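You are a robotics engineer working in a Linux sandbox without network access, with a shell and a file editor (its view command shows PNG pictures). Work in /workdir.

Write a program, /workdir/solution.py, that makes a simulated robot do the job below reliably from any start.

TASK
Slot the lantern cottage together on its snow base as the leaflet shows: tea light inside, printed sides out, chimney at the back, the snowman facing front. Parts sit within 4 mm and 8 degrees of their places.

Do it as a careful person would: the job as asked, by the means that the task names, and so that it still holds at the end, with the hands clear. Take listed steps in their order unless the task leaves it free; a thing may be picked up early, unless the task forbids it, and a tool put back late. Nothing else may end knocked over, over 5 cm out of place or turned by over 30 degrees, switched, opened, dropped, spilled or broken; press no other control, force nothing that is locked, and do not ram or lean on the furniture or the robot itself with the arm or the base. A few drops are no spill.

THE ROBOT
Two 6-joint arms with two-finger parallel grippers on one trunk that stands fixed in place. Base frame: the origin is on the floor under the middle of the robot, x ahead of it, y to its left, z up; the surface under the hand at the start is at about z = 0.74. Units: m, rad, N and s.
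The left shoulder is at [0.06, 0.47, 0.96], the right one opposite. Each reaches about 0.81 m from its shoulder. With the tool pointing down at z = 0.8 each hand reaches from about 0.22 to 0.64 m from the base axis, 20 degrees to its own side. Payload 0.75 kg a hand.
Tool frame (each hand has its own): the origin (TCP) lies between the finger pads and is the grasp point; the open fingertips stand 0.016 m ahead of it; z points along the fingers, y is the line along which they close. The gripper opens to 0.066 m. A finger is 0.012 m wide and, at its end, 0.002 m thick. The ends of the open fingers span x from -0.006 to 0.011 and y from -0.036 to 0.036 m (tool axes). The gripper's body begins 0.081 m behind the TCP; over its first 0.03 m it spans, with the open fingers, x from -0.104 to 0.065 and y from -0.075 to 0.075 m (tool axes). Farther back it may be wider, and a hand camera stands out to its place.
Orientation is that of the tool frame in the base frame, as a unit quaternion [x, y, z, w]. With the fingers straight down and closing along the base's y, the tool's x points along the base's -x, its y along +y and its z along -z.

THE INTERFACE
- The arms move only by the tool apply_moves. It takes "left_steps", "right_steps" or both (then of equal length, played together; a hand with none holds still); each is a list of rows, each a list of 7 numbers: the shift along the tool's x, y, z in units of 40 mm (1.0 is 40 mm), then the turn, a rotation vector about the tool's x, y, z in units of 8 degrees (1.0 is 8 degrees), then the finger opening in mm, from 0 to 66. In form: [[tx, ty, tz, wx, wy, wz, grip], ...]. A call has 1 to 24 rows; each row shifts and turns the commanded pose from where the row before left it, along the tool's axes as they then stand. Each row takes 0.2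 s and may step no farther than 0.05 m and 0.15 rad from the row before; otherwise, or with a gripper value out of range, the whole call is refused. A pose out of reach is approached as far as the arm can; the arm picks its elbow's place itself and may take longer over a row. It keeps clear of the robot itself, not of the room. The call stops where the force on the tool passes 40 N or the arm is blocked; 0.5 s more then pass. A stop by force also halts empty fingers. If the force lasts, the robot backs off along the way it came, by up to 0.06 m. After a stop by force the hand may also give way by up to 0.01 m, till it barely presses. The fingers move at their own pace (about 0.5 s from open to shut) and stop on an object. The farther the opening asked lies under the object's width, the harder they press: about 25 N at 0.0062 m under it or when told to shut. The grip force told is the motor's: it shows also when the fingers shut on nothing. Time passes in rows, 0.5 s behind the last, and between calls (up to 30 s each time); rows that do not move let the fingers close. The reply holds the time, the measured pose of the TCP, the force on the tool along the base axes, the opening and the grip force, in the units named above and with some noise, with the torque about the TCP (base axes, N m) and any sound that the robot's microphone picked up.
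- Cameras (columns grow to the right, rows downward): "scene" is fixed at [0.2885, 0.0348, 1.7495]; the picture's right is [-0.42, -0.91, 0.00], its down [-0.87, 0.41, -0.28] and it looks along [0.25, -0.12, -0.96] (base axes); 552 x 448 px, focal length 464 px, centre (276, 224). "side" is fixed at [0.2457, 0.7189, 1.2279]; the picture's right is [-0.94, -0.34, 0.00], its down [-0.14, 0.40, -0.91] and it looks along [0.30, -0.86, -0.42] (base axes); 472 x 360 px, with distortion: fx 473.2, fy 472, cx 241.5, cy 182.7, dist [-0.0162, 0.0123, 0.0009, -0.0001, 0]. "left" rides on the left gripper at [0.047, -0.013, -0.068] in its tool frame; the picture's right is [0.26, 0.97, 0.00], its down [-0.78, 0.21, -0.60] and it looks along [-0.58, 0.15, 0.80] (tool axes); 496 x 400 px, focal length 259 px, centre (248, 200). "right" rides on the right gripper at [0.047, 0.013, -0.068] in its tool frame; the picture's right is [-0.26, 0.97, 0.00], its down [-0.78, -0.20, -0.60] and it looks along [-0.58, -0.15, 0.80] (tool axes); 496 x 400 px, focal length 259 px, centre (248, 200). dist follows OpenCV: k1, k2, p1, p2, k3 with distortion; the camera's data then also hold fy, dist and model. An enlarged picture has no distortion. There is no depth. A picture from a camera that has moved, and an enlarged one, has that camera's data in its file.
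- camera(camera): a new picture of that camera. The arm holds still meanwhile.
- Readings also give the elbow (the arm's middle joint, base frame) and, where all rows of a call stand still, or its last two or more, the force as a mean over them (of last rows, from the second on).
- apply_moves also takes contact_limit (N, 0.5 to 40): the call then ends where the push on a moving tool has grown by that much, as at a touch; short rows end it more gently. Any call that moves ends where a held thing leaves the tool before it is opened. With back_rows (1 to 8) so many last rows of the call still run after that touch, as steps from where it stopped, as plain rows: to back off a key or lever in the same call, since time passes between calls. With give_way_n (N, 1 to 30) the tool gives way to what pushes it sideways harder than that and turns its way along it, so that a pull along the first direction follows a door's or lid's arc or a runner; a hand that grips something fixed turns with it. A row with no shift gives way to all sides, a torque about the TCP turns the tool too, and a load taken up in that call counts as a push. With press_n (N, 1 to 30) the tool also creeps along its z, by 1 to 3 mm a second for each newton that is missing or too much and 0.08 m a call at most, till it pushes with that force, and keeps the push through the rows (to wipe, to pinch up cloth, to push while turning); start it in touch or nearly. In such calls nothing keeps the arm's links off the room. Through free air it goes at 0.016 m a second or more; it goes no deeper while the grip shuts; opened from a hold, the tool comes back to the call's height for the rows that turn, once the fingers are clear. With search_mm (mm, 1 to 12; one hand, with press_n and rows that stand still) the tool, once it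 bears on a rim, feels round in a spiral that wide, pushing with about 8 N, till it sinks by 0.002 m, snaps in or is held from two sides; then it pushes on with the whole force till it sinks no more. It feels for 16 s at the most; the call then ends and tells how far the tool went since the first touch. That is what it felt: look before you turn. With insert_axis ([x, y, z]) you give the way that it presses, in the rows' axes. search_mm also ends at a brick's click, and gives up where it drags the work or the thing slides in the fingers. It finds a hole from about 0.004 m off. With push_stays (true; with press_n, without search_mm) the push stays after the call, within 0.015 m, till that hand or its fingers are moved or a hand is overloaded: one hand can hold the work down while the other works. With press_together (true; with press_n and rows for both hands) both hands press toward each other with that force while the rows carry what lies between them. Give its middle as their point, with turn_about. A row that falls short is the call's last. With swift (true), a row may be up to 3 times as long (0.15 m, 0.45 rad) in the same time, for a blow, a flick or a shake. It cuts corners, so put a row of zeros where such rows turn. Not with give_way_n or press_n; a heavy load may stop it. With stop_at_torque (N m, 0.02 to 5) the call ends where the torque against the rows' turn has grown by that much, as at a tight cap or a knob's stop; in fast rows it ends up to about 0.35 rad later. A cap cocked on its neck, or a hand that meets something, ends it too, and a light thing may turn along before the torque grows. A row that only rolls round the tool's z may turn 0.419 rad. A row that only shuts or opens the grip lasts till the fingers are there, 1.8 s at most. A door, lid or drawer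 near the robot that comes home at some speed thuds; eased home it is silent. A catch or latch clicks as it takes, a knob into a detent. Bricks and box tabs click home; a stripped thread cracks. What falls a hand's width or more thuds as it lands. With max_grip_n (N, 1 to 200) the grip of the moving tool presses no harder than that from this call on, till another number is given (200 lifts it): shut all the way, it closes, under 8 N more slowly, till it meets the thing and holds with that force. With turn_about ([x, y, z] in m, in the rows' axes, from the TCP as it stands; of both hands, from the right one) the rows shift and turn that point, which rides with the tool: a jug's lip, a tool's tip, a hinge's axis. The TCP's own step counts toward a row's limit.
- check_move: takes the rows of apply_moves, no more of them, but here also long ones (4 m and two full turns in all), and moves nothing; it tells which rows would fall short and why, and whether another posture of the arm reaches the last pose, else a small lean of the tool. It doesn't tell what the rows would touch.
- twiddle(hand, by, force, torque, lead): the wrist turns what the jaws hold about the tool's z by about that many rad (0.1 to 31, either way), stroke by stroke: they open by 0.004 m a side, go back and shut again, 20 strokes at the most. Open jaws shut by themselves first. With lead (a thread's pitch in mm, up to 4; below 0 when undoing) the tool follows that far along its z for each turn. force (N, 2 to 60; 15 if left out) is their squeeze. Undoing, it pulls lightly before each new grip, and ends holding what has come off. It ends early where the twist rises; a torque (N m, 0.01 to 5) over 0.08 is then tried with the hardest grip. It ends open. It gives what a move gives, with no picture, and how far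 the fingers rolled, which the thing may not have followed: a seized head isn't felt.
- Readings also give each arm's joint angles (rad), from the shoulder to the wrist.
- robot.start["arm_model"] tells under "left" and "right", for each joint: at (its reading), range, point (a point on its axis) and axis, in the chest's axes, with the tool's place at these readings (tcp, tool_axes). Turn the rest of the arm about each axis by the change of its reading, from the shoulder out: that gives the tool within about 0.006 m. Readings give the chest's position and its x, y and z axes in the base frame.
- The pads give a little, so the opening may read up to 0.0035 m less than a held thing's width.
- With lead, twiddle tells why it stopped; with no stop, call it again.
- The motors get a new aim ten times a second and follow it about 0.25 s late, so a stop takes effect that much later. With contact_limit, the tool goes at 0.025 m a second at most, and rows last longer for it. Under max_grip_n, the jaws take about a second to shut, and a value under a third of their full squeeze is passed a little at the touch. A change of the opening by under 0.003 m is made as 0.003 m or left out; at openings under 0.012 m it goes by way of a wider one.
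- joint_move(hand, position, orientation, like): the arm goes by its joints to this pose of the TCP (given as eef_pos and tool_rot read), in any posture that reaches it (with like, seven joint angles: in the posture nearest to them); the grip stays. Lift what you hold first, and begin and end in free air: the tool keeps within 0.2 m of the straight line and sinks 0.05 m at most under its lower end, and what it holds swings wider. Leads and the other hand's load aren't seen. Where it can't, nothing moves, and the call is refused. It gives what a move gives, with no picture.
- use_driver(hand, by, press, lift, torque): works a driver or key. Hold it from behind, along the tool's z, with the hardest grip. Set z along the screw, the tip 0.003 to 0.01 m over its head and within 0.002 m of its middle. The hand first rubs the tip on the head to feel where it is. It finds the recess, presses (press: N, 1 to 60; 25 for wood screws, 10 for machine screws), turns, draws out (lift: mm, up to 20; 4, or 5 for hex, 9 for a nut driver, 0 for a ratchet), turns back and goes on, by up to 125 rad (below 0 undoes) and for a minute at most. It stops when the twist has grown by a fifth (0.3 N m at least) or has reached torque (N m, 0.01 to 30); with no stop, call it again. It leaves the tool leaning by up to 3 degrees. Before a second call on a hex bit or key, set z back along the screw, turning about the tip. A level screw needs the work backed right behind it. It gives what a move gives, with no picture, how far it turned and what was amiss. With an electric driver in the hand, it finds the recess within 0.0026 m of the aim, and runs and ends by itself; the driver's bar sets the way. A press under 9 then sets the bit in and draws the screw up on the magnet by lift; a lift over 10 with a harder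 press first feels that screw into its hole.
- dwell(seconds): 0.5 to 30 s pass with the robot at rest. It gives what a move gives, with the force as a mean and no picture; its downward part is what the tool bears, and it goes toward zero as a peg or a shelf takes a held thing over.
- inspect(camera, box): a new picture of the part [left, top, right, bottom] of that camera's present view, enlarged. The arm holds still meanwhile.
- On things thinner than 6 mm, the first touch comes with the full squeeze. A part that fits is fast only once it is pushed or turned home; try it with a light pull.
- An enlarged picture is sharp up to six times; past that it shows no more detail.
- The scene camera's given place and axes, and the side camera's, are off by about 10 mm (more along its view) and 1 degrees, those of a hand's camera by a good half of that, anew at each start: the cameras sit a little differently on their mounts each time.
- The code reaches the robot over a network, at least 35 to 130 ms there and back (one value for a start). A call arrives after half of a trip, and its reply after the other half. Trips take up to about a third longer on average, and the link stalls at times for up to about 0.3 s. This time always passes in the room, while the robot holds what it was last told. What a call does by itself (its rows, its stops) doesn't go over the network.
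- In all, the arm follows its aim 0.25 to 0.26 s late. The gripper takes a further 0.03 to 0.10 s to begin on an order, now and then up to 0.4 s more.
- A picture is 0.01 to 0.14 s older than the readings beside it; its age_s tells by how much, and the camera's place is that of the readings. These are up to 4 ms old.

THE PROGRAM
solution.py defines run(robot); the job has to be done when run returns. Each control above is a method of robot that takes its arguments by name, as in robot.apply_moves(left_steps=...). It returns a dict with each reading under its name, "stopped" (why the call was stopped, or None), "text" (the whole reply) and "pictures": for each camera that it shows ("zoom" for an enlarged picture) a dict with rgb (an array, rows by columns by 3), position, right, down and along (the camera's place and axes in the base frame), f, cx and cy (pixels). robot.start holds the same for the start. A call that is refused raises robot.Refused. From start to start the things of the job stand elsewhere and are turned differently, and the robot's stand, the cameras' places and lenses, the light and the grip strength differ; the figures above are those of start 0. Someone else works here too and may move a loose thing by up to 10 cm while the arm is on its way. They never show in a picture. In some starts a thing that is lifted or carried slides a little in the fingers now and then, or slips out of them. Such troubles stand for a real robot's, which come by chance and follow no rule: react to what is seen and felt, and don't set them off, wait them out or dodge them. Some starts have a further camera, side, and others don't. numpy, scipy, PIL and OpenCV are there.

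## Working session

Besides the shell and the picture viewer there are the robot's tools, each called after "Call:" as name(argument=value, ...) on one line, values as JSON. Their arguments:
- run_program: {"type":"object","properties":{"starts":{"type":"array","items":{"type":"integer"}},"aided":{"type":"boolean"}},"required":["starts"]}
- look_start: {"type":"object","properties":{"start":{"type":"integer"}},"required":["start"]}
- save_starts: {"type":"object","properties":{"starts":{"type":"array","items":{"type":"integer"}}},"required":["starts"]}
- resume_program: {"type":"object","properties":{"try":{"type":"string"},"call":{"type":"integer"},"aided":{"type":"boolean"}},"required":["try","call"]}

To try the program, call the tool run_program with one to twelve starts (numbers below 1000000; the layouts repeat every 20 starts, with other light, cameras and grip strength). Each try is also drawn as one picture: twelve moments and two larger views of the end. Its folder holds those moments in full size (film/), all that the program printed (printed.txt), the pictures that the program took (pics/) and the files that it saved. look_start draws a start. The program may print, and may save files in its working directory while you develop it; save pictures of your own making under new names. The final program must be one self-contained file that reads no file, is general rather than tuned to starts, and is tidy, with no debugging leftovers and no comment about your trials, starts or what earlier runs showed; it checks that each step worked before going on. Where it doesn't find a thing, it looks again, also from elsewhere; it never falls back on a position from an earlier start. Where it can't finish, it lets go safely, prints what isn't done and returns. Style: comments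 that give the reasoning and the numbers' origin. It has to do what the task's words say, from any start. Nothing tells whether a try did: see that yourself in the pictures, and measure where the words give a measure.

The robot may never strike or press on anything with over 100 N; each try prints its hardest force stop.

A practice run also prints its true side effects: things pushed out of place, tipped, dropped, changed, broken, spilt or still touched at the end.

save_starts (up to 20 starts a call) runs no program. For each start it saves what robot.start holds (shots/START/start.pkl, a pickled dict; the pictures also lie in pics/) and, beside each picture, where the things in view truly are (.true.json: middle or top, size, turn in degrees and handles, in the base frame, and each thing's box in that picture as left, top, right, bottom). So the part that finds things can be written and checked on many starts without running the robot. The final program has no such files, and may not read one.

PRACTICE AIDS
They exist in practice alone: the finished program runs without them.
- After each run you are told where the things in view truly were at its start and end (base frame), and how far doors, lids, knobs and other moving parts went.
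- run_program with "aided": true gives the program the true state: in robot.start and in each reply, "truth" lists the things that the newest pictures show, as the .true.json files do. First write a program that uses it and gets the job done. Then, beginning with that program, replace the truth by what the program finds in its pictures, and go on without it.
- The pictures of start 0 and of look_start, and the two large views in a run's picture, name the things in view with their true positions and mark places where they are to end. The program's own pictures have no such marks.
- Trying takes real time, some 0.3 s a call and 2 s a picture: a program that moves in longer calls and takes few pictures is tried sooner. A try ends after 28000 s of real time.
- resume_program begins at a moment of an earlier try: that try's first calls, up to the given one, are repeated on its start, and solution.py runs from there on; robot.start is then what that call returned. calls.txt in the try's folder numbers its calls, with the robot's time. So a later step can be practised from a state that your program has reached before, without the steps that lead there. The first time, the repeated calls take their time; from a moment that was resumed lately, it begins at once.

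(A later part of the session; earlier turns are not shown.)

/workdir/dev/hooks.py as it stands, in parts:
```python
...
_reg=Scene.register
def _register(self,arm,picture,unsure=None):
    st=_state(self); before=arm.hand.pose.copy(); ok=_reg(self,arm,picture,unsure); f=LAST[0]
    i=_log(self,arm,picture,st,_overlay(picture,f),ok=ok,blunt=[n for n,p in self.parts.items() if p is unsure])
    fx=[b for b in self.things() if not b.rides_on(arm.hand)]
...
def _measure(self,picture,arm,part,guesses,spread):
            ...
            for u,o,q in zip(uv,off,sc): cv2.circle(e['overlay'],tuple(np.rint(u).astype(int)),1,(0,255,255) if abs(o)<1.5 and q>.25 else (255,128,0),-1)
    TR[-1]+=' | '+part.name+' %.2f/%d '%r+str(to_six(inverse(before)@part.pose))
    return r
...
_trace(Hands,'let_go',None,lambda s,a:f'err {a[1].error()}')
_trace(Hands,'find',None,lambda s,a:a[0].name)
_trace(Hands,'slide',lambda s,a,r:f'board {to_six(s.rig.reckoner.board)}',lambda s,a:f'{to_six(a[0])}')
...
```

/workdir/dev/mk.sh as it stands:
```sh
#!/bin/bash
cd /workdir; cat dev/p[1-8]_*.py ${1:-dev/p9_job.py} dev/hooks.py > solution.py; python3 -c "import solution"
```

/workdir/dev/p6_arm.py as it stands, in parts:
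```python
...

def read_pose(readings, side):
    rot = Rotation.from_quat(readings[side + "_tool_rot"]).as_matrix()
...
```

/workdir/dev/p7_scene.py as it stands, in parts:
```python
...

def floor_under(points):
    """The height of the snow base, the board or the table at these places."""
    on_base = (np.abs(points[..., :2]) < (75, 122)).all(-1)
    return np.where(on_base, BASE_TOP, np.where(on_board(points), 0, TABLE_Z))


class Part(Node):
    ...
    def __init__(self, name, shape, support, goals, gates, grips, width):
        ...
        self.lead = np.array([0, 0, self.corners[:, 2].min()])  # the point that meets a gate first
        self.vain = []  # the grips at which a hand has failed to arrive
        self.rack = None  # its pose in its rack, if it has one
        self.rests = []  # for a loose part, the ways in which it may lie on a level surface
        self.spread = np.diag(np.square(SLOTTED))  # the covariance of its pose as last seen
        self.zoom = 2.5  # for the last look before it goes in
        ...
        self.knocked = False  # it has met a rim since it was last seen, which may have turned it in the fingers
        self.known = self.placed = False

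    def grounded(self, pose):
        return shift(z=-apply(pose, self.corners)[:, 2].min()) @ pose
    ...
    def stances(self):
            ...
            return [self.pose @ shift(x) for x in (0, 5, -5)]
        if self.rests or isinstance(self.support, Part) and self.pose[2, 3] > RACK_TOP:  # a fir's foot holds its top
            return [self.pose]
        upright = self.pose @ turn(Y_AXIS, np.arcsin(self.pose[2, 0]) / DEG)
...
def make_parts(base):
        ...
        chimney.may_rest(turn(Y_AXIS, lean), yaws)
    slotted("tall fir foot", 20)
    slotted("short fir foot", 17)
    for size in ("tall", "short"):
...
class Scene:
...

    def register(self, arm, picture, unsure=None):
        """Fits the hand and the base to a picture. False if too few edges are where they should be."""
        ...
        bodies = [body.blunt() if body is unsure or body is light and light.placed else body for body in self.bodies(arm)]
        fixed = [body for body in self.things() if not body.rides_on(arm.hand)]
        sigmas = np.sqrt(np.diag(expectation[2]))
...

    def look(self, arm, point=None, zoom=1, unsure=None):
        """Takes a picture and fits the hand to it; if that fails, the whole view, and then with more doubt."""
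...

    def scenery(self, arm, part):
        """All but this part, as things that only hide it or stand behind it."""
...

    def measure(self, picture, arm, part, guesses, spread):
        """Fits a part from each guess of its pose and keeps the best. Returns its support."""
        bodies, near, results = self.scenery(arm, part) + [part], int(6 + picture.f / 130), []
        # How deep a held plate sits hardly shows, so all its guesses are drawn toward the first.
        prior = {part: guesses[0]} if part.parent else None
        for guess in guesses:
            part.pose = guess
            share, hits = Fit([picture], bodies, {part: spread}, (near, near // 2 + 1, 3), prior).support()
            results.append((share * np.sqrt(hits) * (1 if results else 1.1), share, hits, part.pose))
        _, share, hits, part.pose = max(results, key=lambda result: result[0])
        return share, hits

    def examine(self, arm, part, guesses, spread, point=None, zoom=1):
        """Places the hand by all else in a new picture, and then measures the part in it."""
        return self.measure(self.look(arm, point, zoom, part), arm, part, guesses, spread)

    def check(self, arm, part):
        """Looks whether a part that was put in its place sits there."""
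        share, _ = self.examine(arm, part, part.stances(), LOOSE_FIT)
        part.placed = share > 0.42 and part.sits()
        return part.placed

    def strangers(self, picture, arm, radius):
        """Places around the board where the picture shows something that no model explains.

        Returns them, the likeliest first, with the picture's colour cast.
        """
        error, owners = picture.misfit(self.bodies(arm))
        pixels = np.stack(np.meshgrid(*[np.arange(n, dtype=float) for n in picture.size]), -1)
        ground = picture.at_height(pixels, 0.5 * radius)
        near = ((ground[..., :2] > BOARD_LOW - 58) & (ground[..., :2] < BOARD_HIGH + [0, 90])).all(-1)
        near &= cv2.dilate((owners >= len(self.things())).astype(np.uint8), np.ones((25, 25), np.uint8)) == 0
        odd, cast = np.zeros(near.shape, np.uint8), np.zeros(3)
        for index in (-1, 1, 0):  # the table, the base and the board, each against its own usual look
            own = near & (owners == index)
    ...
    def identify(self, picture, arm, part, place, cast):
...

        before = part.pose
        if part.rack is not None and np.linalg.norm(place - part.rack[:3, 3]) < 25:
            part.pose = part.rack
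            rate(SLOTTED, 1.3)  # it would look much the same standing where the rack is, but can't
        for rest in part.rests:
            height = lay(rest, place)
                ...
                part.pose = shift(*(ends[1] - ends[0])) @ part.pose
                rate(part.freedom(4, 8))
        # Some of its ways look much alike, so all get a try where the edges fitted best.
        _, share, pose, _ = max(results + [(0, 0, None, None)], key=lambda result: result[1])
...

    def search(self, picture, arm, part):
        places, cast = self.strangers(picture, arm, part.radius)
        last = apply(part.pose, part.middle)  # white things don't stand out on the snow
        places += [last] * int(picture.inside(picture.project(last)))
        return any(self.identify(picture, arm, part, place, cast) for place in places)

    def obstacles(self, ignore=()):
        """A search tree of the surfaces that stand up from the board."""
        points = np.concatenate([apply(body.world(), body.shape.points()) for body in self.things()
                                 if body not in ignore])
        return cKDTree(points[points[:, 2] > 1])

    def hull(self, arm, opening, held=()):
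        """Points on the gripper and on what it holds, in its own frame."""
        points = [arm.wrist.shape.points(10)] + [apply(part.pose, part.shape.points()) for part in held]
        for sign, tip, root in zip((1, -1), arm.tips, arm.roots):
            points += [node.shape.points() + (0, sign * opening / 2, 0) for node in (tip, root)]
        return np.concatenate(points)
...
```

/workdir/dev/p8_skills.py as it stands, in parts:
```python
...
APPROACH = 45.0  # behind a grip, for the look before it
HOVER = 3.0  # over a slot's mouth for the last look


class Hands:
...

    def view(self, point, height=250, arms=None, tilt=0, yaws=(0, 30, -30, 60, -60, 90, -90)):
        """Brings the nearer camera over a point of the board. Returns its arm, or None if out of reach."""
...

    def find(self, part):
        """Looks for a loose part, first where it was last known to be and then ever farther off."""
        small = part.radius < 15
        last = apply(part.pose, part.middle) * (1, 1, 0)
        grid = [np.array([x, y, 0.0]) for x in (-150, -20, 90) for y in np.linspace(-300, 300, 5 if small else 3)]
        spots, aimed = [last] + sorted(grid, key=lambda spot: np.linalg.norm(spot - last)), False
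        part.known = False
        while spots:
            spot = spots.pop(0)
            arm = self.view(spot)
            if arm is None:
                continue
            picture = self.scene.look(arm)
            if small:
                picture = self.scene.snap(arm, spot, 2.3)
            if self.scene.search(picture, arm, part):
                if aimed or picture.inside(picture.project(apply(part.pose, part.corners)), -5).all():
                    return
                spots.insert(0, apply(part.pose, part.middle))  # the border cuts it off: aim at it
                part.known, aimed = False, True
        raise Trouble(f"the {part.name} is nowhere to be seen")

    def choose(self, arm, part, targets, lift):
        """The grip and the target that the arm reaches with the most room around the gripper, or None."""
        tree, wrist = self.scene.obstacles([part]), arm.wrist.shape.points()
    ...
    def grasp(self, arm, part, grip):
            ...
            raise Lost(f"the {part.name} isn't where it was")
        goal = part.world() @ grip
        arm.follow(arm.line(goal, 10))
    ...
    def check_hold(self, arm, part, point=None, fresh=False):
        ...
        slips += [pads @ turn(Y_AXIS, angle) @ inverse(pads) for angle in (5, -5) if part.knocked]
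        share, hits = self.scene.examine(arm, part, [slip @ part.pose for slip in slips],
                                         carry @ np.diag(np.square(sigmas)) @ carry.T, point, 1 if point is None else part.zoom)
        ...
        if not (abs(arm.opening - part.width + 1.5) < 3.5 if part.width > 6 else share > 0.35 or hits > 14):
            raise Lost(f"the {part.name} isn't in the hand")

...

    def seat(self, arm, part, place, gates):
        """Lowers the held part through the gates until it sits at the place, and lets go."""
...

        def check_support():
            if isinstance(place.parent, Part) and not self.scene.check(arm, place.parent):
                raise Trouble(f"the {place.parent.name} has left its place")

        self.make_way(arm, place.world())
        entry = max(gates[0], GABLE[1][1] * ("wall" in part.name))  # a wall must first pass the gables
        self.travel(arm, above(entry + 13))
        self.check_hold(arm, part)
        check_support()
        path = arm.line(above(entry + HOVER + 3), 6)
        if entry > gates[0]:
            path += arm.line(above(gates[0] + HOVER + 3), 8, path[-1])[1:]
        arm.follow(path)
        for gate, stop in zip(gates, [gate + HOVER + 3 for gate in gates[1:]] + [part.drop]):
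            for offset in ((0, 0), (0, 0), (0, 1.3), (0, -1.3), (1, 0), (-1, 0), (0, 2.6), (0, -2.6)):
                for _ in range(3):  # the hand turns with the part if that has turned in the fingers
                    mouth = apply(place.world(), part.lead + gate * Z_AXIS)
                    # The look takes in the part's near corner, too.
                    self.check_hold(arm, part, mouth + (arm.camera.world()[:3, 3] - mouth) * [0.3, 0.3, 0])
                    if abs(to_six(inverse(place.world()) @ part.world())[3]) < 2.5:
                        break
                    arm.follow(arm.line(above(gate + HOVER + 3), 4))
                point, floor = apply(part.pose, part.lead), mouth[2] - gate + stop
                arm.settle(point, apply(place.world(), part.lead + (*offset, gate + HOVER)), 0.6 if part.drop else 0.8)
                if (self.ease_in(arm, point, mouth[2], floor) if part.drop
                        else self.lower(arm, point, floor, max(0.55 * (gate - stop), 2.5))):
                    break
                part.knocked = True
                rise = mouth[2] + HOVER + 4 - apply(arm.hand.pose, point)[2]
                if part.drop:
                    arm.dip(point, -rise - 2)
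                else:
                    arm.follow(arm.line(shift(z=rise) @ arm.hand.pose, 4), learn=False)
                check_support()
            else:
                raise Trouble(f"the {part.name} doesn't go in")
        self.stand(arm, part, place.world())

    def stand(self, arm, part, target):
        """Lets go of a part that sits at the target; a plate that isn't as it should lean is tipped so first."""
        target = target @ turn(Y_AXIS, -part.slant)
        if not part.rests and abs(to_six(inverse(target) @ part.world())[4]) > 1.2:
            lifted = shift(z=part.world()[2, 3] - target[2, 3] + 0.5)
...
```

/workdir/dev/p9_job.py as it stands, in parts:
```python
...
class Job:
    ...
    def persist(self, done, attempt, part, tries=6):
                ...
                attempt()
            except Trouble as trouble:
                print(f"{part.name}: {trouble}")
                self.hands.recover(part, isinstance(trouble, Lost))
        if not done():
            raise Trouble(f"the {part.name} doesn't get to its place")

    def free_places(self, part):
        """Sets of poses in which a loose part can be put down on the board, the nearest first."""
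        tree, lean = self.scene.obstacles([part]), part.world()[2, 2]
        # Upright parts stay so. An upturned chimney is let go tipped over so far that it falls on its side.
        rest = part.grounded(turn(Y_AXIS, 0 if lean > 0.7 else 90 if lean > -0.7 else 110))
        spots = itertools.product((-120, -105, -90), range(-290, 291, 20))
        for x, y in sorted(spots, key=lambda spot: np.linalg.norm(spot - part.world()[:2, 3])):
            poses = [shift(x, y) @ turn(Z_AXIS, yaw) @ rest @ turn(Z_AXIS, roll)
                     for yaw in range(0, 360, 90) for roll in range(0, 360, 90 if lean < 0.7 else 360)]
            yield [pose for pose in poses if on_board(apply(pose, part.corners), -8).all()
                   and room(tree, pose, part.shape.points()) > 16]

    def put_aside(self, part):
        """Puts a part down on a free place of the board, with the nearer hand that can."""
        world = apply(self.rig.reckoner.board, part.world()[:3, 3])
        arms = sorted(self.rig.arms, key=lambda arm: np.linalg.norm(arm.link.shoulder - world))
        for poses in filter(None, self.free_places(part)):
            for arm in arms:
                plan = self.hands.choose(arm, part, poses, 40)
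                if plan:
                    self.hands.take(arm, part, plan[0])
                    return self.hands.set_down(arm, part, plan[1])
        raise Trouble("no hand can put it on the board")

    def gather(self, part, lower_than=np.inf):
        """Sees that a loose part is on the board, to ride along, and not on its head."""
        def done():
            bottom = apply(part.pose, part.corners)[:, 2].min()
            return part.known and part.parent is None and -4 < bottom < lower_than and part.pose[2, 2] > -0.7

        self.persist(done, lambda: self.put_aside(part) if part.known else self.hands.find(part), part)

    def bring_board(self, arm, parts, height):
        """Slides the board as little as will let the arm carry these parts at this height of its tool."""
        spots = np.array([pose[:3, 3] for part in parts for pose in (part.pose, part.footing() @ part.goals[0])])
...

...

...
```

```bash
cd /workdir && sed -n 125,156p runs/032_start53/trace.txt | cut -c1-200; grep -h "sits.*gable" runs/032_start{5,6,8,14,15,19,51,57}/trace.txt | cut -c1-90 | awk '{printf "%s | ", $0; if (NR%2==0) print ""}' | sed 's/sits//g' | head -44
```

```text
seat c170 t275 left wall [25.3 40.6 14.5]
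  travel c171 l to [ 25.9  40.9 140.7] err [-0.4  0.  -7.7  0.2  0.3 -0.2] t281
  #38 c172 l z1.0 ok 0.89/317 dh [ 2.2  1.2  1.4 -0.1 -0.3  0.1] | left wall 0.73/33 [ 0.  -0.3 -4.1 -0.5 -0.1  0.1]
  #39 c174 l z2.5 ok 0.68/77 dh [ 0.3  0.6 -0.4 -0.   0.   0.1] | left wall 0.62/70 [ 0.2  0.2 -0.6  0.3 -0.2 -0. ]
  settle c179 True [ 2.4 -1.9  1.7] [-0.9 -0.2  0.4] [ 0.5  0.9 -1.9] [-1.9  0.3 -1.7] [ 1.  -0.7  0.5]
  sink c180 9.0 -> [26.5 40.5 14.3] F [-7.1  7.3 10. ]
  #40 c182 l z2.5 FAIL 0.35/42 dh [0. 0. 0. 0. 0. 0.]
*** regfail 40
  #41 c183 l z1.0 ok 0.71/144 dh [-0.2 -0.4  0.3 -0.  -0.  -0.1] | left wall 0.60/27 [-0.  -0.7  0.1 -0.8  0.   0. ]
  settle c189 False [ 2.  -1.9  1.1] [ 1.3 -0.3 -0.5] [-1.8  0.7 -0.7] [-2.4  2.  -1.9] [ 0.4 -1.8  0.6] [ 1.  -1.6  0.2]
  sink c190 9.0 -> [25.  41.7 14.3] F [-8.8  7.7  8.7]
  sink c191 3.0 -> [25.7 40.3 13.9] F [-9.2  8.2 12.3]
  #42 c193 l z2.5 ok 0.61/69 dh [-0.1  0.1  0.3  0.  -0.  -0. ] | left wall 0.59/66 [-0.1 -0.2  0.1 -0.3  0.1 -0. ]
  settle c195 True [ 3.3 -2.4 -0.2] [-0.2 -0.6  0.6]
  sink c196 9.0 -> [27.2 38.8 13.8] F [-10.5   8.8  12.5]
  sink c197 3.0 -> [27.  38.2 13.1] F [-12.3   8.4  12.7]
  #43 c199 l z2.5 ok 0.55/81 dh [-1.4  0.3 -0.3 -0.  -0.1  0. ] | left wall 0.57/62 [ 0.2 -0.2 -0.4 -0.1 -0.2  0. ]
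  #44 c201 l z2.5 ok 0.70/106 dh [-2.5 -0.4  0.   0.1  0.2  0. ] | left wall 0.64/74 [-0.1 -0.   0.1 -0.   0.1 -0. ]
  settle c205 True [ 1.  -1.2 -1.3] [ 0.8 -1.1 -0.5] [ 1.1 -1.1 -0.3] [-0.2  0.8 -1.3]
  sink c206 9.0 -> [23.  39.9 10.1] F [-5.2  4.9  1.1]
  sink c207 6.1 -> [23.3 39.5  5.7] F [-7.9  8.7  5.9]
let_go c207 t326 err [-0.7  1.6 -0.1 -0.4 -1.  -0.1]
  set_grip c209 l 15 -> 14.9
  #45 c211 l z1.0 ok 0.71/251 dh [-1.  -0.4  0.  -0.1  0.3  0.4] | left wall 0.28/12 [-0.3  0.6 -0.1 -1.1 -1.2  1.1]
grasp c211 t330 left wall lean 2
  travel c212 l to [ 25.7  43.3 113.4] err [ 2.6 -0.3  2.4 -0.1 -0.5 -0.2] t332
  #46 c213 l z1.0 ok 0.68/217 dh [-0.8  0.1 -0.  -0.2  0.1  0.2] | left wall 0.41/21 [ 0.1  0.   0.   0.  -2.5 -0.1]
*** grasp TROUBLE the left wall isn't where it was
*** PRINT left wall: the left wall isn't where it was
recover c213 t332 left wall lost=True
find c215 t336 left wall
  travel c217 l to [-17.8  41.7 250. ] err [-2.3 -2.3  1.4  0.1  0.2 -0.7] t343
   c67 door gable True [ 0.2 -0.1  0.   0.  -0.   0. ] |    c89 back gable True [-1.1  0.3  0.1 -0.1 -1.1  0.1] | 
   c131 door gable False [ 4.3  0.1  0.  -0.   4.8  0.1] |    c131 back gable False [-4.5  0.6  0.1 -0.2 -5.4  0.1] | 
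   c134 door gable False [4.3 0.  0.  0.  4.8 0.1] |    c134 back gable False [-4.8  0.6  0.1 -0.2 -5.3  0.2] | 
   c143 door gable True [-0.3 -0.1 -0.  -0.  -0.2 -0. ] |    c152 back gable True [-0.3  0.   0.   0.1 -0.5 -0.1] | 
   c155 door gable True [-0.   0.1 -0.1 -0.1 -0.2  0. ] |    c155 back gable True [-0.4  0.   0.   0.1 -0.3 -0.1] | 
   c219 door gable True [ 0.1 -0.2 -0.1 -0.1  0.3  0. ] |    c219 back gable True [-0.1 -0.2  0.   0.   0.3 -0.2] | 
   c375 door gable True [-0.7  0.1 -0.1 -0.2 -0.2 -0. ] |    c375 back gable True [-0.2  0.3  0.1 -0.   0.1  0. ] | 
   c69 door gable True [ 0.8  0.2 -0.1 -0.   0.7  0. ] |    c95 back gable True [-0.5  0.4  0.2 -0.1 -0.2  0.1] | 
   c138 door gable False [ 4.3 -0.1 -0.1 -0.2  5.1  0. ] |    c138 back gable False [-4.3 -0.1  0.3 -0.2 -5.  -0.1] | 
   c141 door gable False [ 4.4  0.1 -0.3 -0.2  5.1 -0.1] |    c141 back gable False [-4.4 -0.2  0.3 -0.2 -5.  -0. ] | 
   c151 door gable True [-0.2  0.3 -0.1 -0.1  0.2  0. ] |    c160 back gable True [-0.1 -0.   0.   0.  -0.3 -0.1] | 
   c163 door gable True [ 0.1  0.6 -0.2 -0.2  0.1  0.1] |    c163 back gable True [-0.3  0.  -0.   0.  -0.1  0. ] | 
   c212 door gable True [ 0.   0.8 -0.2 -0.2  0.2 -0. ] |    c212 back gable True [-0.2  0.3 -0.   0.   0.1 -0.1] | 
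   c370 door gable True [-0.5  0.7 -0.2 -0.2 -0.3 -0.3] |    c370 back gable True [-0.2  0.5  0.1  0.  -0.1 -0.2] | 
   c73 door gable True [ 0.2  0.5  0.  -0.3  0.1 -0.2] |    c94 back gable True [-0.   0.5  0.  -0.3  0.1 -0. ] | 
   c197 door gable False [ 4.2  0.2  0.1 -0.3  4.8  0.1] |    c197 back gable True [-0.5 -0.  -0.1 -0.3 -0.3  0. ] | 
   c200 door gable False [ 4.3 -0.2  0.2 -0.1  4.8  0.2] |    c209 door gable True [-0.5  0.1 -0.1 -0.1 -0.3 -0. ] | 
   c212 door gable True [-0.5 -0.3  0.1  0.  -0.4 -0.2] |    c212 back gable True [-1.  -0.4  0.  -0.2 -0.1 -0.2] | 
   c251 door gable True [ 0.  -0.1  0.1  0.   0.1 -0.4] |    c251 back gable True [-0.2  0.1  0.1 -0.2  0.5 -0.5] | 
   c407 door gable True [-0.3  0.1  0.1 -0.   0.1 -0.3] |    c407 back gable True [-0.6  0.4  0.1 -0.2  0.1 -0.4] | 
   c82 door gable True [ 0.8  0.5  0.  -0.2  0.6  0.1] |    c105 back gable True [-1.2 -0.2  0.1  0.1 -1.1  0. ] | 
   c153 door gable False [ 4.4  0.5  0.  -0.2  5.   0. ] |    c153 back gable False [-4.5 -0.6  0.1  0.  -5.3 -0. ] | 
   c156 door gable False [ 4.5  0.4 -0.  -0.1  4.9  0. ] |    c156 back gable False [-4.7 -0.3  0.  -0.  -5.1  0.2] | 
   c165 door gable True [-0.  -0.2 -0.   0.  -0.1 -0. ] |    c174 back gable True [-0.1 -0.4  0.   0.3 -0.2 -0. ] | 
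   c177 door gable True [-0.1 -0.4  0.   0.  -0.2 -0.3] |    c177 back gable True [-0.4 -0.4  0.1  0.3 -0.1 -0.1] | 
   c216 door gable True [-0.1 -0.3 -0.   0.   0.2 -0.4] |    c216 back gable True [-0.1 -0.4  0.1  0.3  0.2 -0.3] | 
   c387 door gable True [-0.5 -0.1  0.   0.   0.2 -0.3] |    c387 back gable True [-0.2 -0.3  0.1  0.4  0.2 -0.1] | 
   c91 door gable True [ 0.5 -0.2 -0.  -0.   0.2  0. ] |    c112 back gable True [-1.3 -0.   0.1  0.1 -1.1  0.1] | 
   c169 door gable False [ 4.6 -0.4  0.  -0.1  4.6 -0.1] |    c169 back gable False [-4.5 -0.1  0.1  0.1 -5.4  0.1] | 
   c172 door gable False [ 3.7  0.3 -0.3 -0.   4.8 -0.2] |    c172 back gable False [-5.7 -0.1  0.2  0.1 -5.3  0.1] | 
   c182 door gable True [-0.1 -0.3 -0.2 -0.  -0.3  0.3] |    c192 back gable True [-0.4  0.4  0.   0.  -0.4 -0.1] | 
   c195 door gable True [-0.   0.1 -0.3 -0.1 -0.3  0.1] |    c195 back gable True [-0.4  0.3  0.1  0.  -0.3 -0.2] | 
   c233 door gable True [ 0.2 -0.8 -0.2 -0.   0.3  0. ] |    c233 back gable True [-0.6 -0.6  0.1  0.  -0.  -0.2] | 
   c407 door gable True [ 0.  -0.3 -0.2 -0.1  0.1  0.2] |    c407 back gable True [-0.2 -0.   0.1  0.   0.2  0.1] | 
   c70 door gable True [-0.4  0.4 -0.1 -0.3 -0.6 -0.2] |    c110 back gable True [-1.2  0.3  0.1 -0.2 -1.1  0.1] | 
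   c152 door gable False [ 3.9  0.8 -0.1 -0.4  4.7  0.2] |    c152 back gable False [-4.8  0.3  0.2 -0.3 -5.7  0.1] | 
   c155 door gable False [ 4.   0.9 -0.3 -0.3  4.7  0.2] |    c155 back gable False [-4.9  0.3  0.1 -0.3 -5.5  0.2] | 
   c164 door gable True [-0.5  0.5 -0.1 -0.2 -0.5 -0.1] |    c173 back gable True [-0.3  0.4  0.2 -0.1 -0.6  0. ] | 
   c176 door gable True [-0.4  0.8 -0.2 -0.3 -0.4 -0.3] |    c176 back gable True [-0.5  0.4  0.2 -0.1 -0.5  0. ] | 
   c219 door gable True [-0.3 -0.  -0.2 -0.3  0.3 -0.4] |    c219 back gable True [-0.  -0.2  0.2 -0.1  0.5 -0.2] | 
   c373 door gable True [-0.5  0.5 -0.2 -0.3 -0.  -0.3] |    c373 back gable True [-0.2  0.3  0.3 -0.2  0.1 -0.1] | 
   c69 door gable True [ 1.  -0.   0.  -0.1  0.8  0. ] |    c90 back gable True [-1.1 -0.   0.1  0.  -1.   0.1] | 
   c132 door gable False [ 4.4 -0.6  0.2 -0.   4.8 -0.1] |    c132 back gable False [-4.7 -0.4  0.3  0.  -5.2 -0. ] | 
   c135 door gable False [ 4.5 -0.5  0.   0.   4.9 -0.1] |    c135 back gable False [-4.9 -0.3  0.2 -0.  -5.2  0.1] | 
```

```bash
cd /workdir && python3 - <<'E'
import re,glob,collections,numpy as np
D=collections.defaultdict(list)
for f in glob.glob('runs/03[12]_*/trace.txt'):
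    ctx=None
    for l in open(f):
        w=l.split()[0] if l.strip() else ''
        if not l.startswith(' ') and w in('grasp','seat','let_go','review','find','set_down'): ctx=w; n=0
        if ctx=='grasp' and l.startswith('  set_grip'): ctx='held'
        for m in re.finditer(r'\| ([a-z ]+) (\d\.\d+)/(\d+)',l):
            z='z' if re.search(r' z2\.',l) else ''
            D[(m[1],ctx+z)].append((float(m[2]),int(m[3])))
names=sorted({k[0] for k in D})
for n in names:
    print(n.ljust(15),' '.join(f"{c}:{min(a for a,b in v):.2f}/{np.median([a for a,b in v]):.2f},{min(b for a,b in v)}" for (m,c),v in sorted(D.items()) if m==n))
E
```

```text
back gable      grasp:0.82/0.90,29 held:0.82/0.94,33 let_go:0.88/0.96,36 review:0.77/0.93,9 reviewz:0.87/0.87,111 seat:0.67/0.96,36 seatz:0.77/0.90,85
chimney         grasp:0.79/0.94,24 held:0.69/0.92,23 let_go:0.50/0.66,9 review:0.11/0.50,1 seat:0.56/0.74,18 seatz:0.61/0.81,31 set_down:0.92/0.92,24
door gable      grasp:0.04/0.80,2 held:0.59/0.66,21 let_go:0.00/0.84,0 reviewz:0.81/0.95,2 seat:0.53/0.75,21 seatz:0.55/0.66,45
fence           grasp:0.63/0.82,21 held:0.64/0.70,14 let_go:0.80/0.89,26 review:0.83/0.93,10 seat:0.67/0.76,24 seatz:0.55/0.74,47
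left wall       grasp:0.41/0.88,21 held:0.55/0.71,22 let_go:0.28/0.91,12 review:0.41/0.54,35 seat:0.56/0.88,27 seatz:0.57/0.84,61
right wall      grasp:0.62/0.90,32 held:0.70/0.92,32 let_go:0.61/0.76,27 review:0.95/1.00,36 seat:0.53/0.71,25 seatz:0.33/0.61,27
roof            grasp:0.87/0.92,109 held:0.81/0.93,83 let_go:0.75/0.92,50 review:0.70/0.80,115 reviewz:0.79/0.84,136 seat:0.74/0.91,34 set_down:0.89/0.95,90
short fir foot  grasp:0.77/0.83,18 held:0.50/0.67,12 let_go:0.77/0.92,16 review:0.00/0.00,0 seat:0.78/0.92,14 seatz:0.79/0.89,44
short fir top   grasp:0.58/0.66,21 held:0.53/0.68,17 let_go:0.59/0.66,17 review:0.00/0.68,0 seat:0.78/0.85,18 seatz:0.82/0.91,28
snowman         grasp:0.76/0.82,16 held:0.64/0.84,14 let_go:0.70/0.87,2 review:0.67/0.97,4 seat:0.61/0.83,12 seatz:0.69/0.85,21
tall fir foot   grasp:0.81/0.87,27 held:0.70/0.82,22 let_go:0.81/0.88,22 review:0.00/0.00,0 seat:0.71/0.89,17 seatz:0.77/0.86,54
tall fir top    grasp:0.62/0.68,23 held:0.63/0.90,24 let_go:0.60/0.77,15 review:0.64/0.79,9 seat:0.76/0.90,25 seatz:0.63/0.90,42
tea light       grasp:0.71/0.95,30 held:0.76/0.84,47 let_go:0.66/0.83,16 seat:0.40/0.66,24
```

```bash
cd /workdir && mkdir -p bak/e && cp dev/p[1-9]_*.py dev/hooks.py bak/e/ && python3 - <<'E'
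import sys; sys.path.insert(0,'dev')
from ed import *
# ---- p6
sub('p6','''def read_pose(''','''class Hopeless(Exception):
    """Trying again would be of no use."""


def read_pose(''')
# ---- p7
sub('p7','''def floor_under(points):
    """The height of the snow base, the board or the table at these places."""
    on_base = (np.abs(points[..., :2]) < (75, 122)).all(-1)
    return np.where(on_base, BASE_TOP, np.where(on_board(points), 0, TABLE_Z))
''','''def floor_under(points, margin=0):
    """The height of the snow base, the board or the table at these places."""
    on_base = (np.abs(points[..., :2]) < (75 + margin, 122 + margin)).all(-1)
    return np.where(on_base, BASE_TOP, np.where(on_board(points, margin), 0, TABLE_Z))
''')
sub('p7','''        self.rests = []  # for a loose part, the ways in which it may lie on a level surface
''','''        self.loose = False  # it is no plate, and may lie about anywhere
        self.rests = []  # the ways in which it may lie on a level surface
''')
sub('p7','''        self.known = self.placed = False

    def grounded''','''        self.awkward = False  # it lies where the arm that is to put it in can't take it
        self.known = self.placed = False

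    def grounded''')
sub('p7','''        if self.rests or isinstance(self.support, Part) and self.pose[2, 3] > RACK_TOP:  # a fir's foot holds its top
''','''        if self.loose or isinstance(self.support, Part) and self.pose[2, 3] > RACK_TOP:  # a fir's foot holds its top
''')
sub('p7','''    slotted("tall fir foot", 20)
''','''    light.loose = roof.loose = chimney.loose = True
    slotted("tall fir foot", 20)
''')
cut('p7','    def register(self, arm, picture, unsure=None):','        fixed = [body','''    def register(self, arm, picture, unsure=()):
        """Fits the hand and the base to a picture. False if too few edges are where they should be."""
        expectation = self.reckoner.expect(arm)
        free = {arm.hand: expectation[2], self.base: np.multiply(FLAT, [0.4, 0.4, 1, 1, 1, 0.15])}
        prior, mount = {node: node.pose.copy() for node in free}, arm.camera.pose.copy()
        # On the base, the tea light hardly stands out, and the house's plates tip over at a touch.
        unsure = [*unsure, *(part for part in list(self.parts.values())[:5] if floor_under(part.world()[:3, 3]) > 0)]
        bodies = [body.blunt() if body in unsure else body for body in self.bodies(arm)]
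''')
cut('p7','    def look(self, arm','    def scenery','''    def look(self, arm, unsure=(), point=None, zoom=1):
        """Takes a picture and fits the hand to it. An enlarged one may follow, which refines that if it can."""
        for _ in range(3):
            picture = self.snap(arm)
            if self.register(arm, picture, unsure):
                if zoom > 1:
                    picture = self.snap(arm, point, zoom)
                    self.register(arm, picture, unsure)
                return picture
            self.reckoner.doubt_board(6, 1)
        raise Trouble("the board isn't seen where it should be")

''')
cut('p7','    def measure(self','    def strangers','''    def measure(self, picture, arm, part, guesses, spread):
        """Fits a part from each guess of its pose and keeps the best. Returns how many marks it found, of how many."""
        bodies, near, results = self.scenery(arm, part) + [part], int(6 + picture.f / 130), []
        # How deep a held plate sits hardly shows, so all its guesses are drawn toward the first.
        prior = {part: guesses[0]} if part.parent else None
        for guess in guesses:
            part.pose = guess
            fit = Fit([picture], bodies, {part: spread}, (near, near // 2 + 1, 3), prior)
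            share, found = fit.support()
            expected = sum(len(match[-1]) for match in fit.matches)
            results.append((share * np.sqrt(found) * (1 if results else 1.1), found, expected, part.pose))
        _, found, expected, part.pose = max(results, key=lambda result: result[0])
        return found, expected

    def sight(self, picture, arm, part, spread=LOOSE_FIT):
        """Measures how a part stands by now. It is "seen", or else "unclear" or "gone" and keeps its pose."""
        before = part.pose
        found, expected = self.measure(picture, arm, part, part.stances(), spread)
        if found > max(6, 0.45 * expected):  # 0.6 to 0.95 of the marks are found as a rule
            return "seen"
        part.pose = before
        return "gone" if found < 0.25 * expected - 3 else "unclear"

    def check(self, arm, part, neighbours=()):
        """Looks whether a part sits in its place, and its neighbours still do. If it isn't seen, it is to be sought."""
        picture = self.look(arm, [part])
        for other in neighbours:
            self.sight(picture, arm, other)
            other.placed = other.sits()
        part.known = self.sight(picture, arm, part) == "seen"
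        part.placed = part.known and part.sits()
        return part.placed

''')
sub('p7','''        if part.rack is not None and np.linalg.norm(place - part.rack[:3, 3]) < 25:
            part.pose = part.rack
            rate(SLOTTED, 1.3)  # it would look much the same standing where the rack is, but can't
''','''        if part.rack is not None and np.linalg.norm(place - apply(part.rack, part.middle)) < part.radius + 20:
            part.pose = part.rack
            for part.pose in part.stances():
                rate(SLOTTED, 1.3)  # it would look much the same standing where the rack is, but can't
''')
sub('p7','''            rate(part.freedom(4, 8))
        # Some of''','''            rate(part.freedom(4, 8))
        # Some of''')
cut('p7','    def search(self','    def obstacles','''    def search(self, picture, arm, part):
        """Seeks a part in its place if it was last there, and else wherever something odd shows."""
        if np.linalg.norm(part.error()[:3]) < 8 and self.sight(picture, arm, part) == "seen":
            part.known, part.placed = True, part.sits()
            return True
        places, cast = self.strangers(picture, arm, part.radius)
        last = apply(part.pose, part.middle)  # white things don't stand out on the snow
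        places += [last] * int(picture.inside(picture.project(last)))
        if not any(self.identify(picture, arm, part, place, cast) for place in places):
            return False
        # A picture hardly tells how far off a thing is: if it seems sunk into what it lies on, it is nearer.
        points = apply(part.pose, part.shape.points())
        ray = picture.camera.world()[:3, 3] - points.mean(0)
        part.pose = shift(*ray / ray[2] * max((floor_under(points, -2) - points[:, 2]).max(), 0)) @ part.pose
        return True

''')
# ---- p8
cut('p8','    def find(self, part):','    def choose','''    def find(self, part):
        """Looks for a part, first where it was last known to be, also from the side, and then ever farther off."""
        small = part.radius < 15
        last = apply(part.pose, part.middle)
        grid = [np.array([x, y, 0.0]) for x in (-150, -20, 90) for y in np.linspace(-300, 300, 5 if small else 3)]
        grid.sort(key=lambda spot: np.linalg.norm(spot - last))
        near = [(last, 240, 0, FRONT), (last, 200, 24, SIDE), (last, 200, 24, FRONT)]
        first = part.searches % 3  # if it has to be sought again, then from another side
        views = near[first:] + near[:first] + [(spot, 250, *way) for way in ((0, FRONT), (15, SIDE)) for spot in grid]
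        part.known, part.searches, aimed = False, part.searches + 1, False
        while views:
            spot, height, tilt, yaws = views.pop(0)
            arm = self.view(spot, height, None, tilt, yaws)
            if arm is None:
                continue
            picture = self.scene.look(arm, (), spot, 2.3 if small else 1)
            if self.scene.search(picture, arm, part):
                if aimed or picture.inside(picture.project(apply(part.pose, part.corners)), -5).all():
                    return
                views.insert(0, (apply(part.pose, part.middle), 240, 0, FRONT))  # the border cuts it off: aim at it
                part.known, aimed = False, True
        raise Hopeless(f"the {part.name} is nowhere to be seen")

''')
sub('p7','''        self.vain = []  # the grips at which a hand has failed to arrive
''','''        self.vain = []  # the grips at which a hand has failed to arrive
        self.searches = 0
''')
sub('p8','''HOVER = 3.0  # over a slot's mouth for the last look
''','''HOVER = 3.0  # over a slot's mouth for the last look
FRONT, SIDE = (0, 30, -30, 60, -60, 90, -90), (100, 90, 75, 55, 30)  # a camera's turns toward its arm's side
''')
sub('p8','yaws=(0, 30, -30, 60, -60, 90, -90)):','yaws=FRONT):')
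cut('p8','''        before = part.pose
        spread = part.spread''','        goal = part.world() @ grip','''        spread = part.spread + (part.freedom(1.5, 2) if part.loose else 0)
        if self.scene.sight(self.scene.look(arm, [part]), arm, part, spread) != "seen":
            raise Lost(f"the {part.name} isn't where it was")
''')
cut('p8','        share, hits = self.scene.examine(arm, part, [slip','''            raise Lost(f"the {part.name} isn't in the hand")''','''        picture = self.scene.look(arm, [part], point, 1 if point is None else part.zoom)
        found, expected = self.scene.measure(picture, arm, part, [slip @ part.pose for slip in slips],
                                             carry @ np.diag(np.square(sigmas)) @ carry.T)
        part.knocked = False
        # The opening tells of a wide part; a plate is no thicker than the pads give.
        if not (abs(arm.opening - part.width + 1.5) < 3.5 if part.width > 6 else found > min(0.35 * expected, 14)):
''')
sub('p8','''    def seat(self, arm''','''    def feel_depth(self, arm, part, beside):
        """Touches down beside a slot, to feel how deep the held plate sits in the fingers."""
        point = apply(part.pose, part.lead)
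        arm.settle(point, beside + (HOVER + 3) * Z_AXIS, 1.5, 2)
        self.lower(arm, point, beside[2] - TAB, 0)
        part.pose = inverse(arm.hand.pose) @ shift(z=beside[2] - apply(arm.hand.pose, point)[2]) @ part.world()

    def seat(self, arm''')
cut('p8','''        def check_support():''','        self.stand(arm, part, place.world())','''        def check_support():
            if isinstance(place.parent, Part) and not self.scene.check(arm, place.parent):
                raise Trouble(f"the {place.parent.name} has left its place")

        def lift(height):
            rise = height + HOVER + 4 - apply(part.world(), part.lead)[2]
            if part.drop:
                arm.dip(apply(part.pose, part.lead), -rise - 2)
            else:
                arm.follow(arm.line(shift(z=rise) @ arm.hand.pose, 4), learn=False)

        self.make_way(arm, place.world())
        wall = "wall" in part.name
        entry = max(gates[0], GABLE[1][1] * wall)  # a wall must first pass the gables
        self.travel(arm, above(entry + 13))
        self.check_hold(arm, part)
        check_support()
        path = arm.line(above(entry + HOVER + 3), 6)
        if entry > gates[0]:
            path += arm.line(above(gates[0] + HOVER + 3), 8, path[-1])[1:]
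        arm.follow(path)
        for gate, stop in zip(gates, [gate + HOVER + 3 for gate in gates[1:]] + [part.drop]):
            for attempt, offset in enumerate(((0, 0), (0, 0), (0, 1.3), (0, -1.3), (1, 0), (-1, 0), (0, 2.6), (0, -2.6))):
                for _ in range(3):  # the hand turns with the part if that has turned in the fingers
                    mouth = apply(place.world(), part.lead + gate * Z_AXIS)
                    # The look takes in the part's near corner, too.
                    self.check_hold(arm, part, mouth + (arm.camera.world()[:3, 3] - mouth) * [0.3, 0.3, 0])
                    if abs(to_six(inverse(place.world()) @ part.world())[3]) < 2.5:
                        break
                    arm.follow(arm.line(above(gate + HOVER + 3), 4))
                point, way = apply(part.pose, part.lead), gate - stop
                arm.settle(point, apply(place.world(), part.lead + (*offset, gate + HOVER)), 0.6 if part.drop else 0.8)
                # A plate that stalls on the rim may read as 4 mm deep, so it has to get 6 mm in.
                if (self.ease_in(arm, point, mouth[2], mouth[2] - way) if part.drop
                        else self.lower(arm, point, mouth[2] - way, max(min(way - 6, way / 2), 2.5))):
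                    break
                part.knocked = True
                lift(mouth[2])
                if attempt == 0 and gate <= RACK_DEPTH and not part.loose:  # a wall keeps between the gables
                    self.feel_depth(arm, part, apply(place.world(), part.lead + (5 if wall else -5, 0, gate)))
                    lift(mouth[2])
                check_support()
            else:
                raise Trouble(f"the {part.name} doesn't go in")
''')
sub('p8','if not part.rests and abs(to_six','if not part.loose and abs(to_six')
# ---- p9
cut('p9','    def free_places','    def review','''    def free_places(self, part):
        """Sets of poses in which a part can be put down at the board's front left, the nearest first."""
        tree, lean = self.scene.obstacles([part]), part.world()[2, 2]
        # Upright parts stay so. An upturned chimney is let go tipped over so far that it falls on its side.
        rest = part.grounded(turn(Y_AXIS, 0 if lean > 0.7 else 90 if lean > -0.7 else 110))
        spots = itertools.product((-120, -105, -90), range(-110, 291, 20))
        for x, y in sorted(spots, key=lambda spot: np.linalg.norm(spot - part.world()[:2, 3])):
            poses = [shift(x, y) @ turn(Z_AXIS, yaw) @ rest @ turn(Z_AXIS, roll)
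                     for yaw in range(0, 360, 90) for roll in range(0, 360, 90 if lean < 0.7 else 360)]
            yield [pose for pose in poses if on_board(apply(pose, part.corners), -8).all()
                   and room(tree, pose, part.shape.points()) > 16]

    def put_aside(self, part):
        """Puts a part down on a free place of the board, with the nearer hand that can."""
        world = apply(self.rig.reckoner.board, part.world()[:3, 3])
        arms = sorted(self.rig.arms, key=lambda arm: np.linalg.norm(arm.link.shoulder - world))
        for poses in filter(None, self.free_places(part)):
            for arm in arms:
                plan = self.hands.choose(arm, part, poses, 40)
                if plan:
                    self.hands.take(arm, part, plan[0])
                    self.hands.set_down(arm, part, plan[1])
                    part.awkward = False
                    return
        if part.parent is None:  # with the board where it was, both hands reach more of it
            self.return_board()
        raise Lost(f"no hand can put the {part.name} on the board")

    def gather(self, part, lower_than=np.inf):
        """Sees that a part is found, and that a loose one rides along on the board and isn't on its head."""
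        def done():
            bottom = apply(part.pose, part.corners)[:, 2].min()
            handy = -4 < bottom < lower_than and part.pose[2, 2] > -0.7 and not part.awkward
            return part.known and part.parent is None and (handy or part.placed or not part.loose)

        self.persist(done, lambda: self.put_aside(part) if part.known else self.hands.find(part), part)

    def bring_board(self, arm):
        """Slides the board as little as will let the arm carry the parts that it has yet to put in."""
        # The roof and the chimney may have to come off again. The height is that of the tool with the tallest load.
        own, height = ((self.house, 190), (self.garden, 240))[arm.index]
        parts = [part for part in own if not part.placed or part in self.house[5:]]
        spots = np.array([pose[:3, 3] for part in parts for pose in (part.pose, part.footing() @ part.goals[0])])
        reach = np.sqrt(STRETCH ** 2 - (BOARD_Z + height - WRIST[2] - arm.link.shoulder[2]) ** 2) - 8

        def excess(board):
            return np.linalg.norm((apply(board, spots) - arm.link.shoulder)[:, :2], axis=1).max() - reach

        def cost(board):
            cramped = TRUNK_FRONT + 95 - apply(board, spots)[:, 0].min()  # the wrist needs that much room
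            return 50 * max(excess(board), 0) + 3 * max(cramped, 0) + np.linalg.norm((board - home)[:2, 3])

        home = self.rig.home
        if parts and excess(self.rig.reckoner.board) > 4:
            # The leaflet stands just behind the board, which may overhang the table's front by a fifth.
            self.hands.slide(min((shift(-pull, aside) @ home for pull in range(20, 116, 5)
                                  for aside in range(-240, 251, 5) if pull == 20 or home[0, 3] - pull >= 395), key=cost))

    def empty_hands(self):
        """A held plate goes back into its rack; a loose part, or a plate that won't go in, onto the board."""
        for arm in self.rig.arms:
            for part in self.hands.held(arm):
                attempts = iter([lambda: self.hands.seat(arm, part, Node(part.rack), [RACK_DEPTH])] * 2 * (not part.loose)
                                + [lambda: self.put_aside(part)] * 4)
                self.persist(lambda: part.parent is None, lambda: next(attempts)(), part, 4)

    def install(self, arm, part):
        def attempt():
            if part.parent is None and (part.awkward or not part.known):
                self.gather(part)
                return None if part.placed else self.bring_board(arm)
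            leaning = not part.loose and part.parent is None and np.abs(part.error()[:3] / [6, 6, 2]).max() < 1
            targets = [part.support.world() @ goal for goal in part.goals]
            plan = self.hands.choose(arm, part, targets, 0 if leaning else part.gates[0] + 25)
            if plan is None:
                self.empty_hands()
                part.awkward = part.loose
                raise Lost(f"the {arm.side} arm can't bring the {part.name} to its place")
            if leaning:
                self.hands.grasp(arm, part, plan[0])
                self.hands.stand(arm, part, plan[1])
            else:
                place = Node(plan[1])
                place.attach(part.support)
                self.hands.take(arm, part, plan[0])
                self.hands.seat(arm, part, place, part.gates)
            self.scene.check(arm, part, self.house[1:3] * ("wall" in part.name))

        self.persist(lambda: part.placed or isinstance(part.support, Part) and not part.support.placed, attempt, part, 8)
        self.empty_hands()

''')
cut('p9','    def review','    def return_board','''    def review(self, parts, arms=None):
        """Looks at the house from the side, which shows how its plates lean. True if these parts sit well."""
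        middle = (RING_X, 0, 45)
        doubted = {part: "unclear" for part in parts if part.placed}
        # From square to the side, both gables' edges show against the snow. A doubt gets a second view.
        for height, tilt in ((190, 24), (160, 32)):
            arm = self.hands.view(middle, height, arms, tilt, SIDE) if doubted else None
            if arm is None:
                continue
            whole, close = self.scene.look(arm), self.scene.snap(arm, middle, 2.4)
            for part in list(doubted):
                doubted[part] = self.scene.sight(close if part in self.house else whole, arm, part,
                                                 SLOTTED if "gable" in part.name else LOOSE_FIT)
                if part.sits() and doubted[part] != "gone":
                    del doubted[part]
        for part, verdict in doubted.items():
            part.known = verdict != "gone"
            part.placed = part.known and part.sits()
        return all(part.placed for part in parts)

    def build_house(self):
        arm, (light, *gables), walls, (roof, chimney) = self.rig.left, self.house[:3], self.house[3:5], self.house[5:]

        def set_gables(slant):
            for gable in gables:
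                gable.slant = slant
                gable.placed = gable.placed and gable.sits()
                self.install(arm, gable)

        for part in self.house:
            self.gather(part)
        self.bring_board(arm)
        for part in (chimney, roof):  # they come off again if they or what is under them are amiss
            if not all(under.placed for under in self.house[:self.house.index(part) + 1]):
                part.placed = False
                self.gather(part, 30)
        self.install(arm, light)
        for _ in range(3):
            if roof.placed:
                break
            for wall in walls:
                if not wall.placed:
                    set_gables(SLANT)  # upright, they would leave it only 1 mm at each end
                    self.install(arm, wall)
            set_gables(0.0)
            if self.review(gables + walls, [arm]):
                self.install(arm, roof)
        self.install(arm, chimney)
        self.review(gables + [roof, chimney], [arm])

    def build_garden(self):
        self.bring_board(self.rig.right)
        for part in self.garden:
            self.install(self.rig.right, part)
        self.review(self.house[1:3] + self.house[5:] + self.garden, [self.rig.right])

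''')
sub('p9','''            except Trouble as trouble:
                print(f"While winding up: {trouble}")''','''            except (Trouble, Hopeless) as trouble:
                print(f"While winding up: {trouble}")''')
sub('p9','''        except Trouble as trouble:
            print(trouble)
            troubles += 1
            if troubles == 4:
                break''','''        except (Trouble, Hopeless) as trouble:
            print(trouble)
            troubles += 1
            if troubles == 4 or isinstance(trouble, Hopeless):
                break''')
# ---- hooks
sub('hooks.py','def _register(self,arm,picture,unsure=None):','def _register(self,arm,picture,unsure=()):')
sub('hooks.py','if p is unsure])','if p in unsure])')
sub('hooks.py',"""' %.2f/%d '%r+""","""' %.2f/%d '%(r[0]/max(r[1],1),r[0])+('' if r[0] else f'(of {r[1]}) ')+""")
sub('hooks.py',"""_trace(Hands,'find',""","""_trace(Hands,'feel_depth',lambda s,a,r:f'{a[1].pose[:3,3]}',lambda s,a:f'{a[1].pose[:3,3]}')
_trace(Hands,'find',""")
E
grep -n "rests\|examine\|\.look(" dev/p[7-9]_*.py
```

```text
dev/p7_scene.py:80:        self.rests = []  # the ways in which it may lie on a level surface
dev/p7_scene.py:93:        self.rests += [turn(Z_AXIS, yaw) @ self.grounded(pose) for yaw in yaws]
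dev/p7_scene.py:317:        picture = self.look(arm, [part])
dev/p7_scene.py:377:        for rest in part.rests:
dev/p7_scene.py:387:        if share > 0.55 and len(part.rests) > 1:
dev/p7_scene.py:388:            for rest in part.rests:
dev/p8_skills.py:98:            picture = self.scene.look(arm, (), spot, 2.3 if small else 1)
dev/p8_skills.py:152:        if self.scene.sight(self.scene.look(arm, [part]), arm, part, spread) != "seen":
dev/p8_skills.py:196:        picture = self.scene.look(arm, [part], point, 1 if point is None else part.zoom)
dev/p8_skills.py:348:            self.scene.look(arm)
dev/p8_skills.py:391:            self.scene.look(arm)
dev/p9_job.py:45:            picture = self.scene.look(arm)
dev/p9_job.py:165:            whole, close = self.scene.look(arm), self.scene.snap(arm, middle, 2.4)
```

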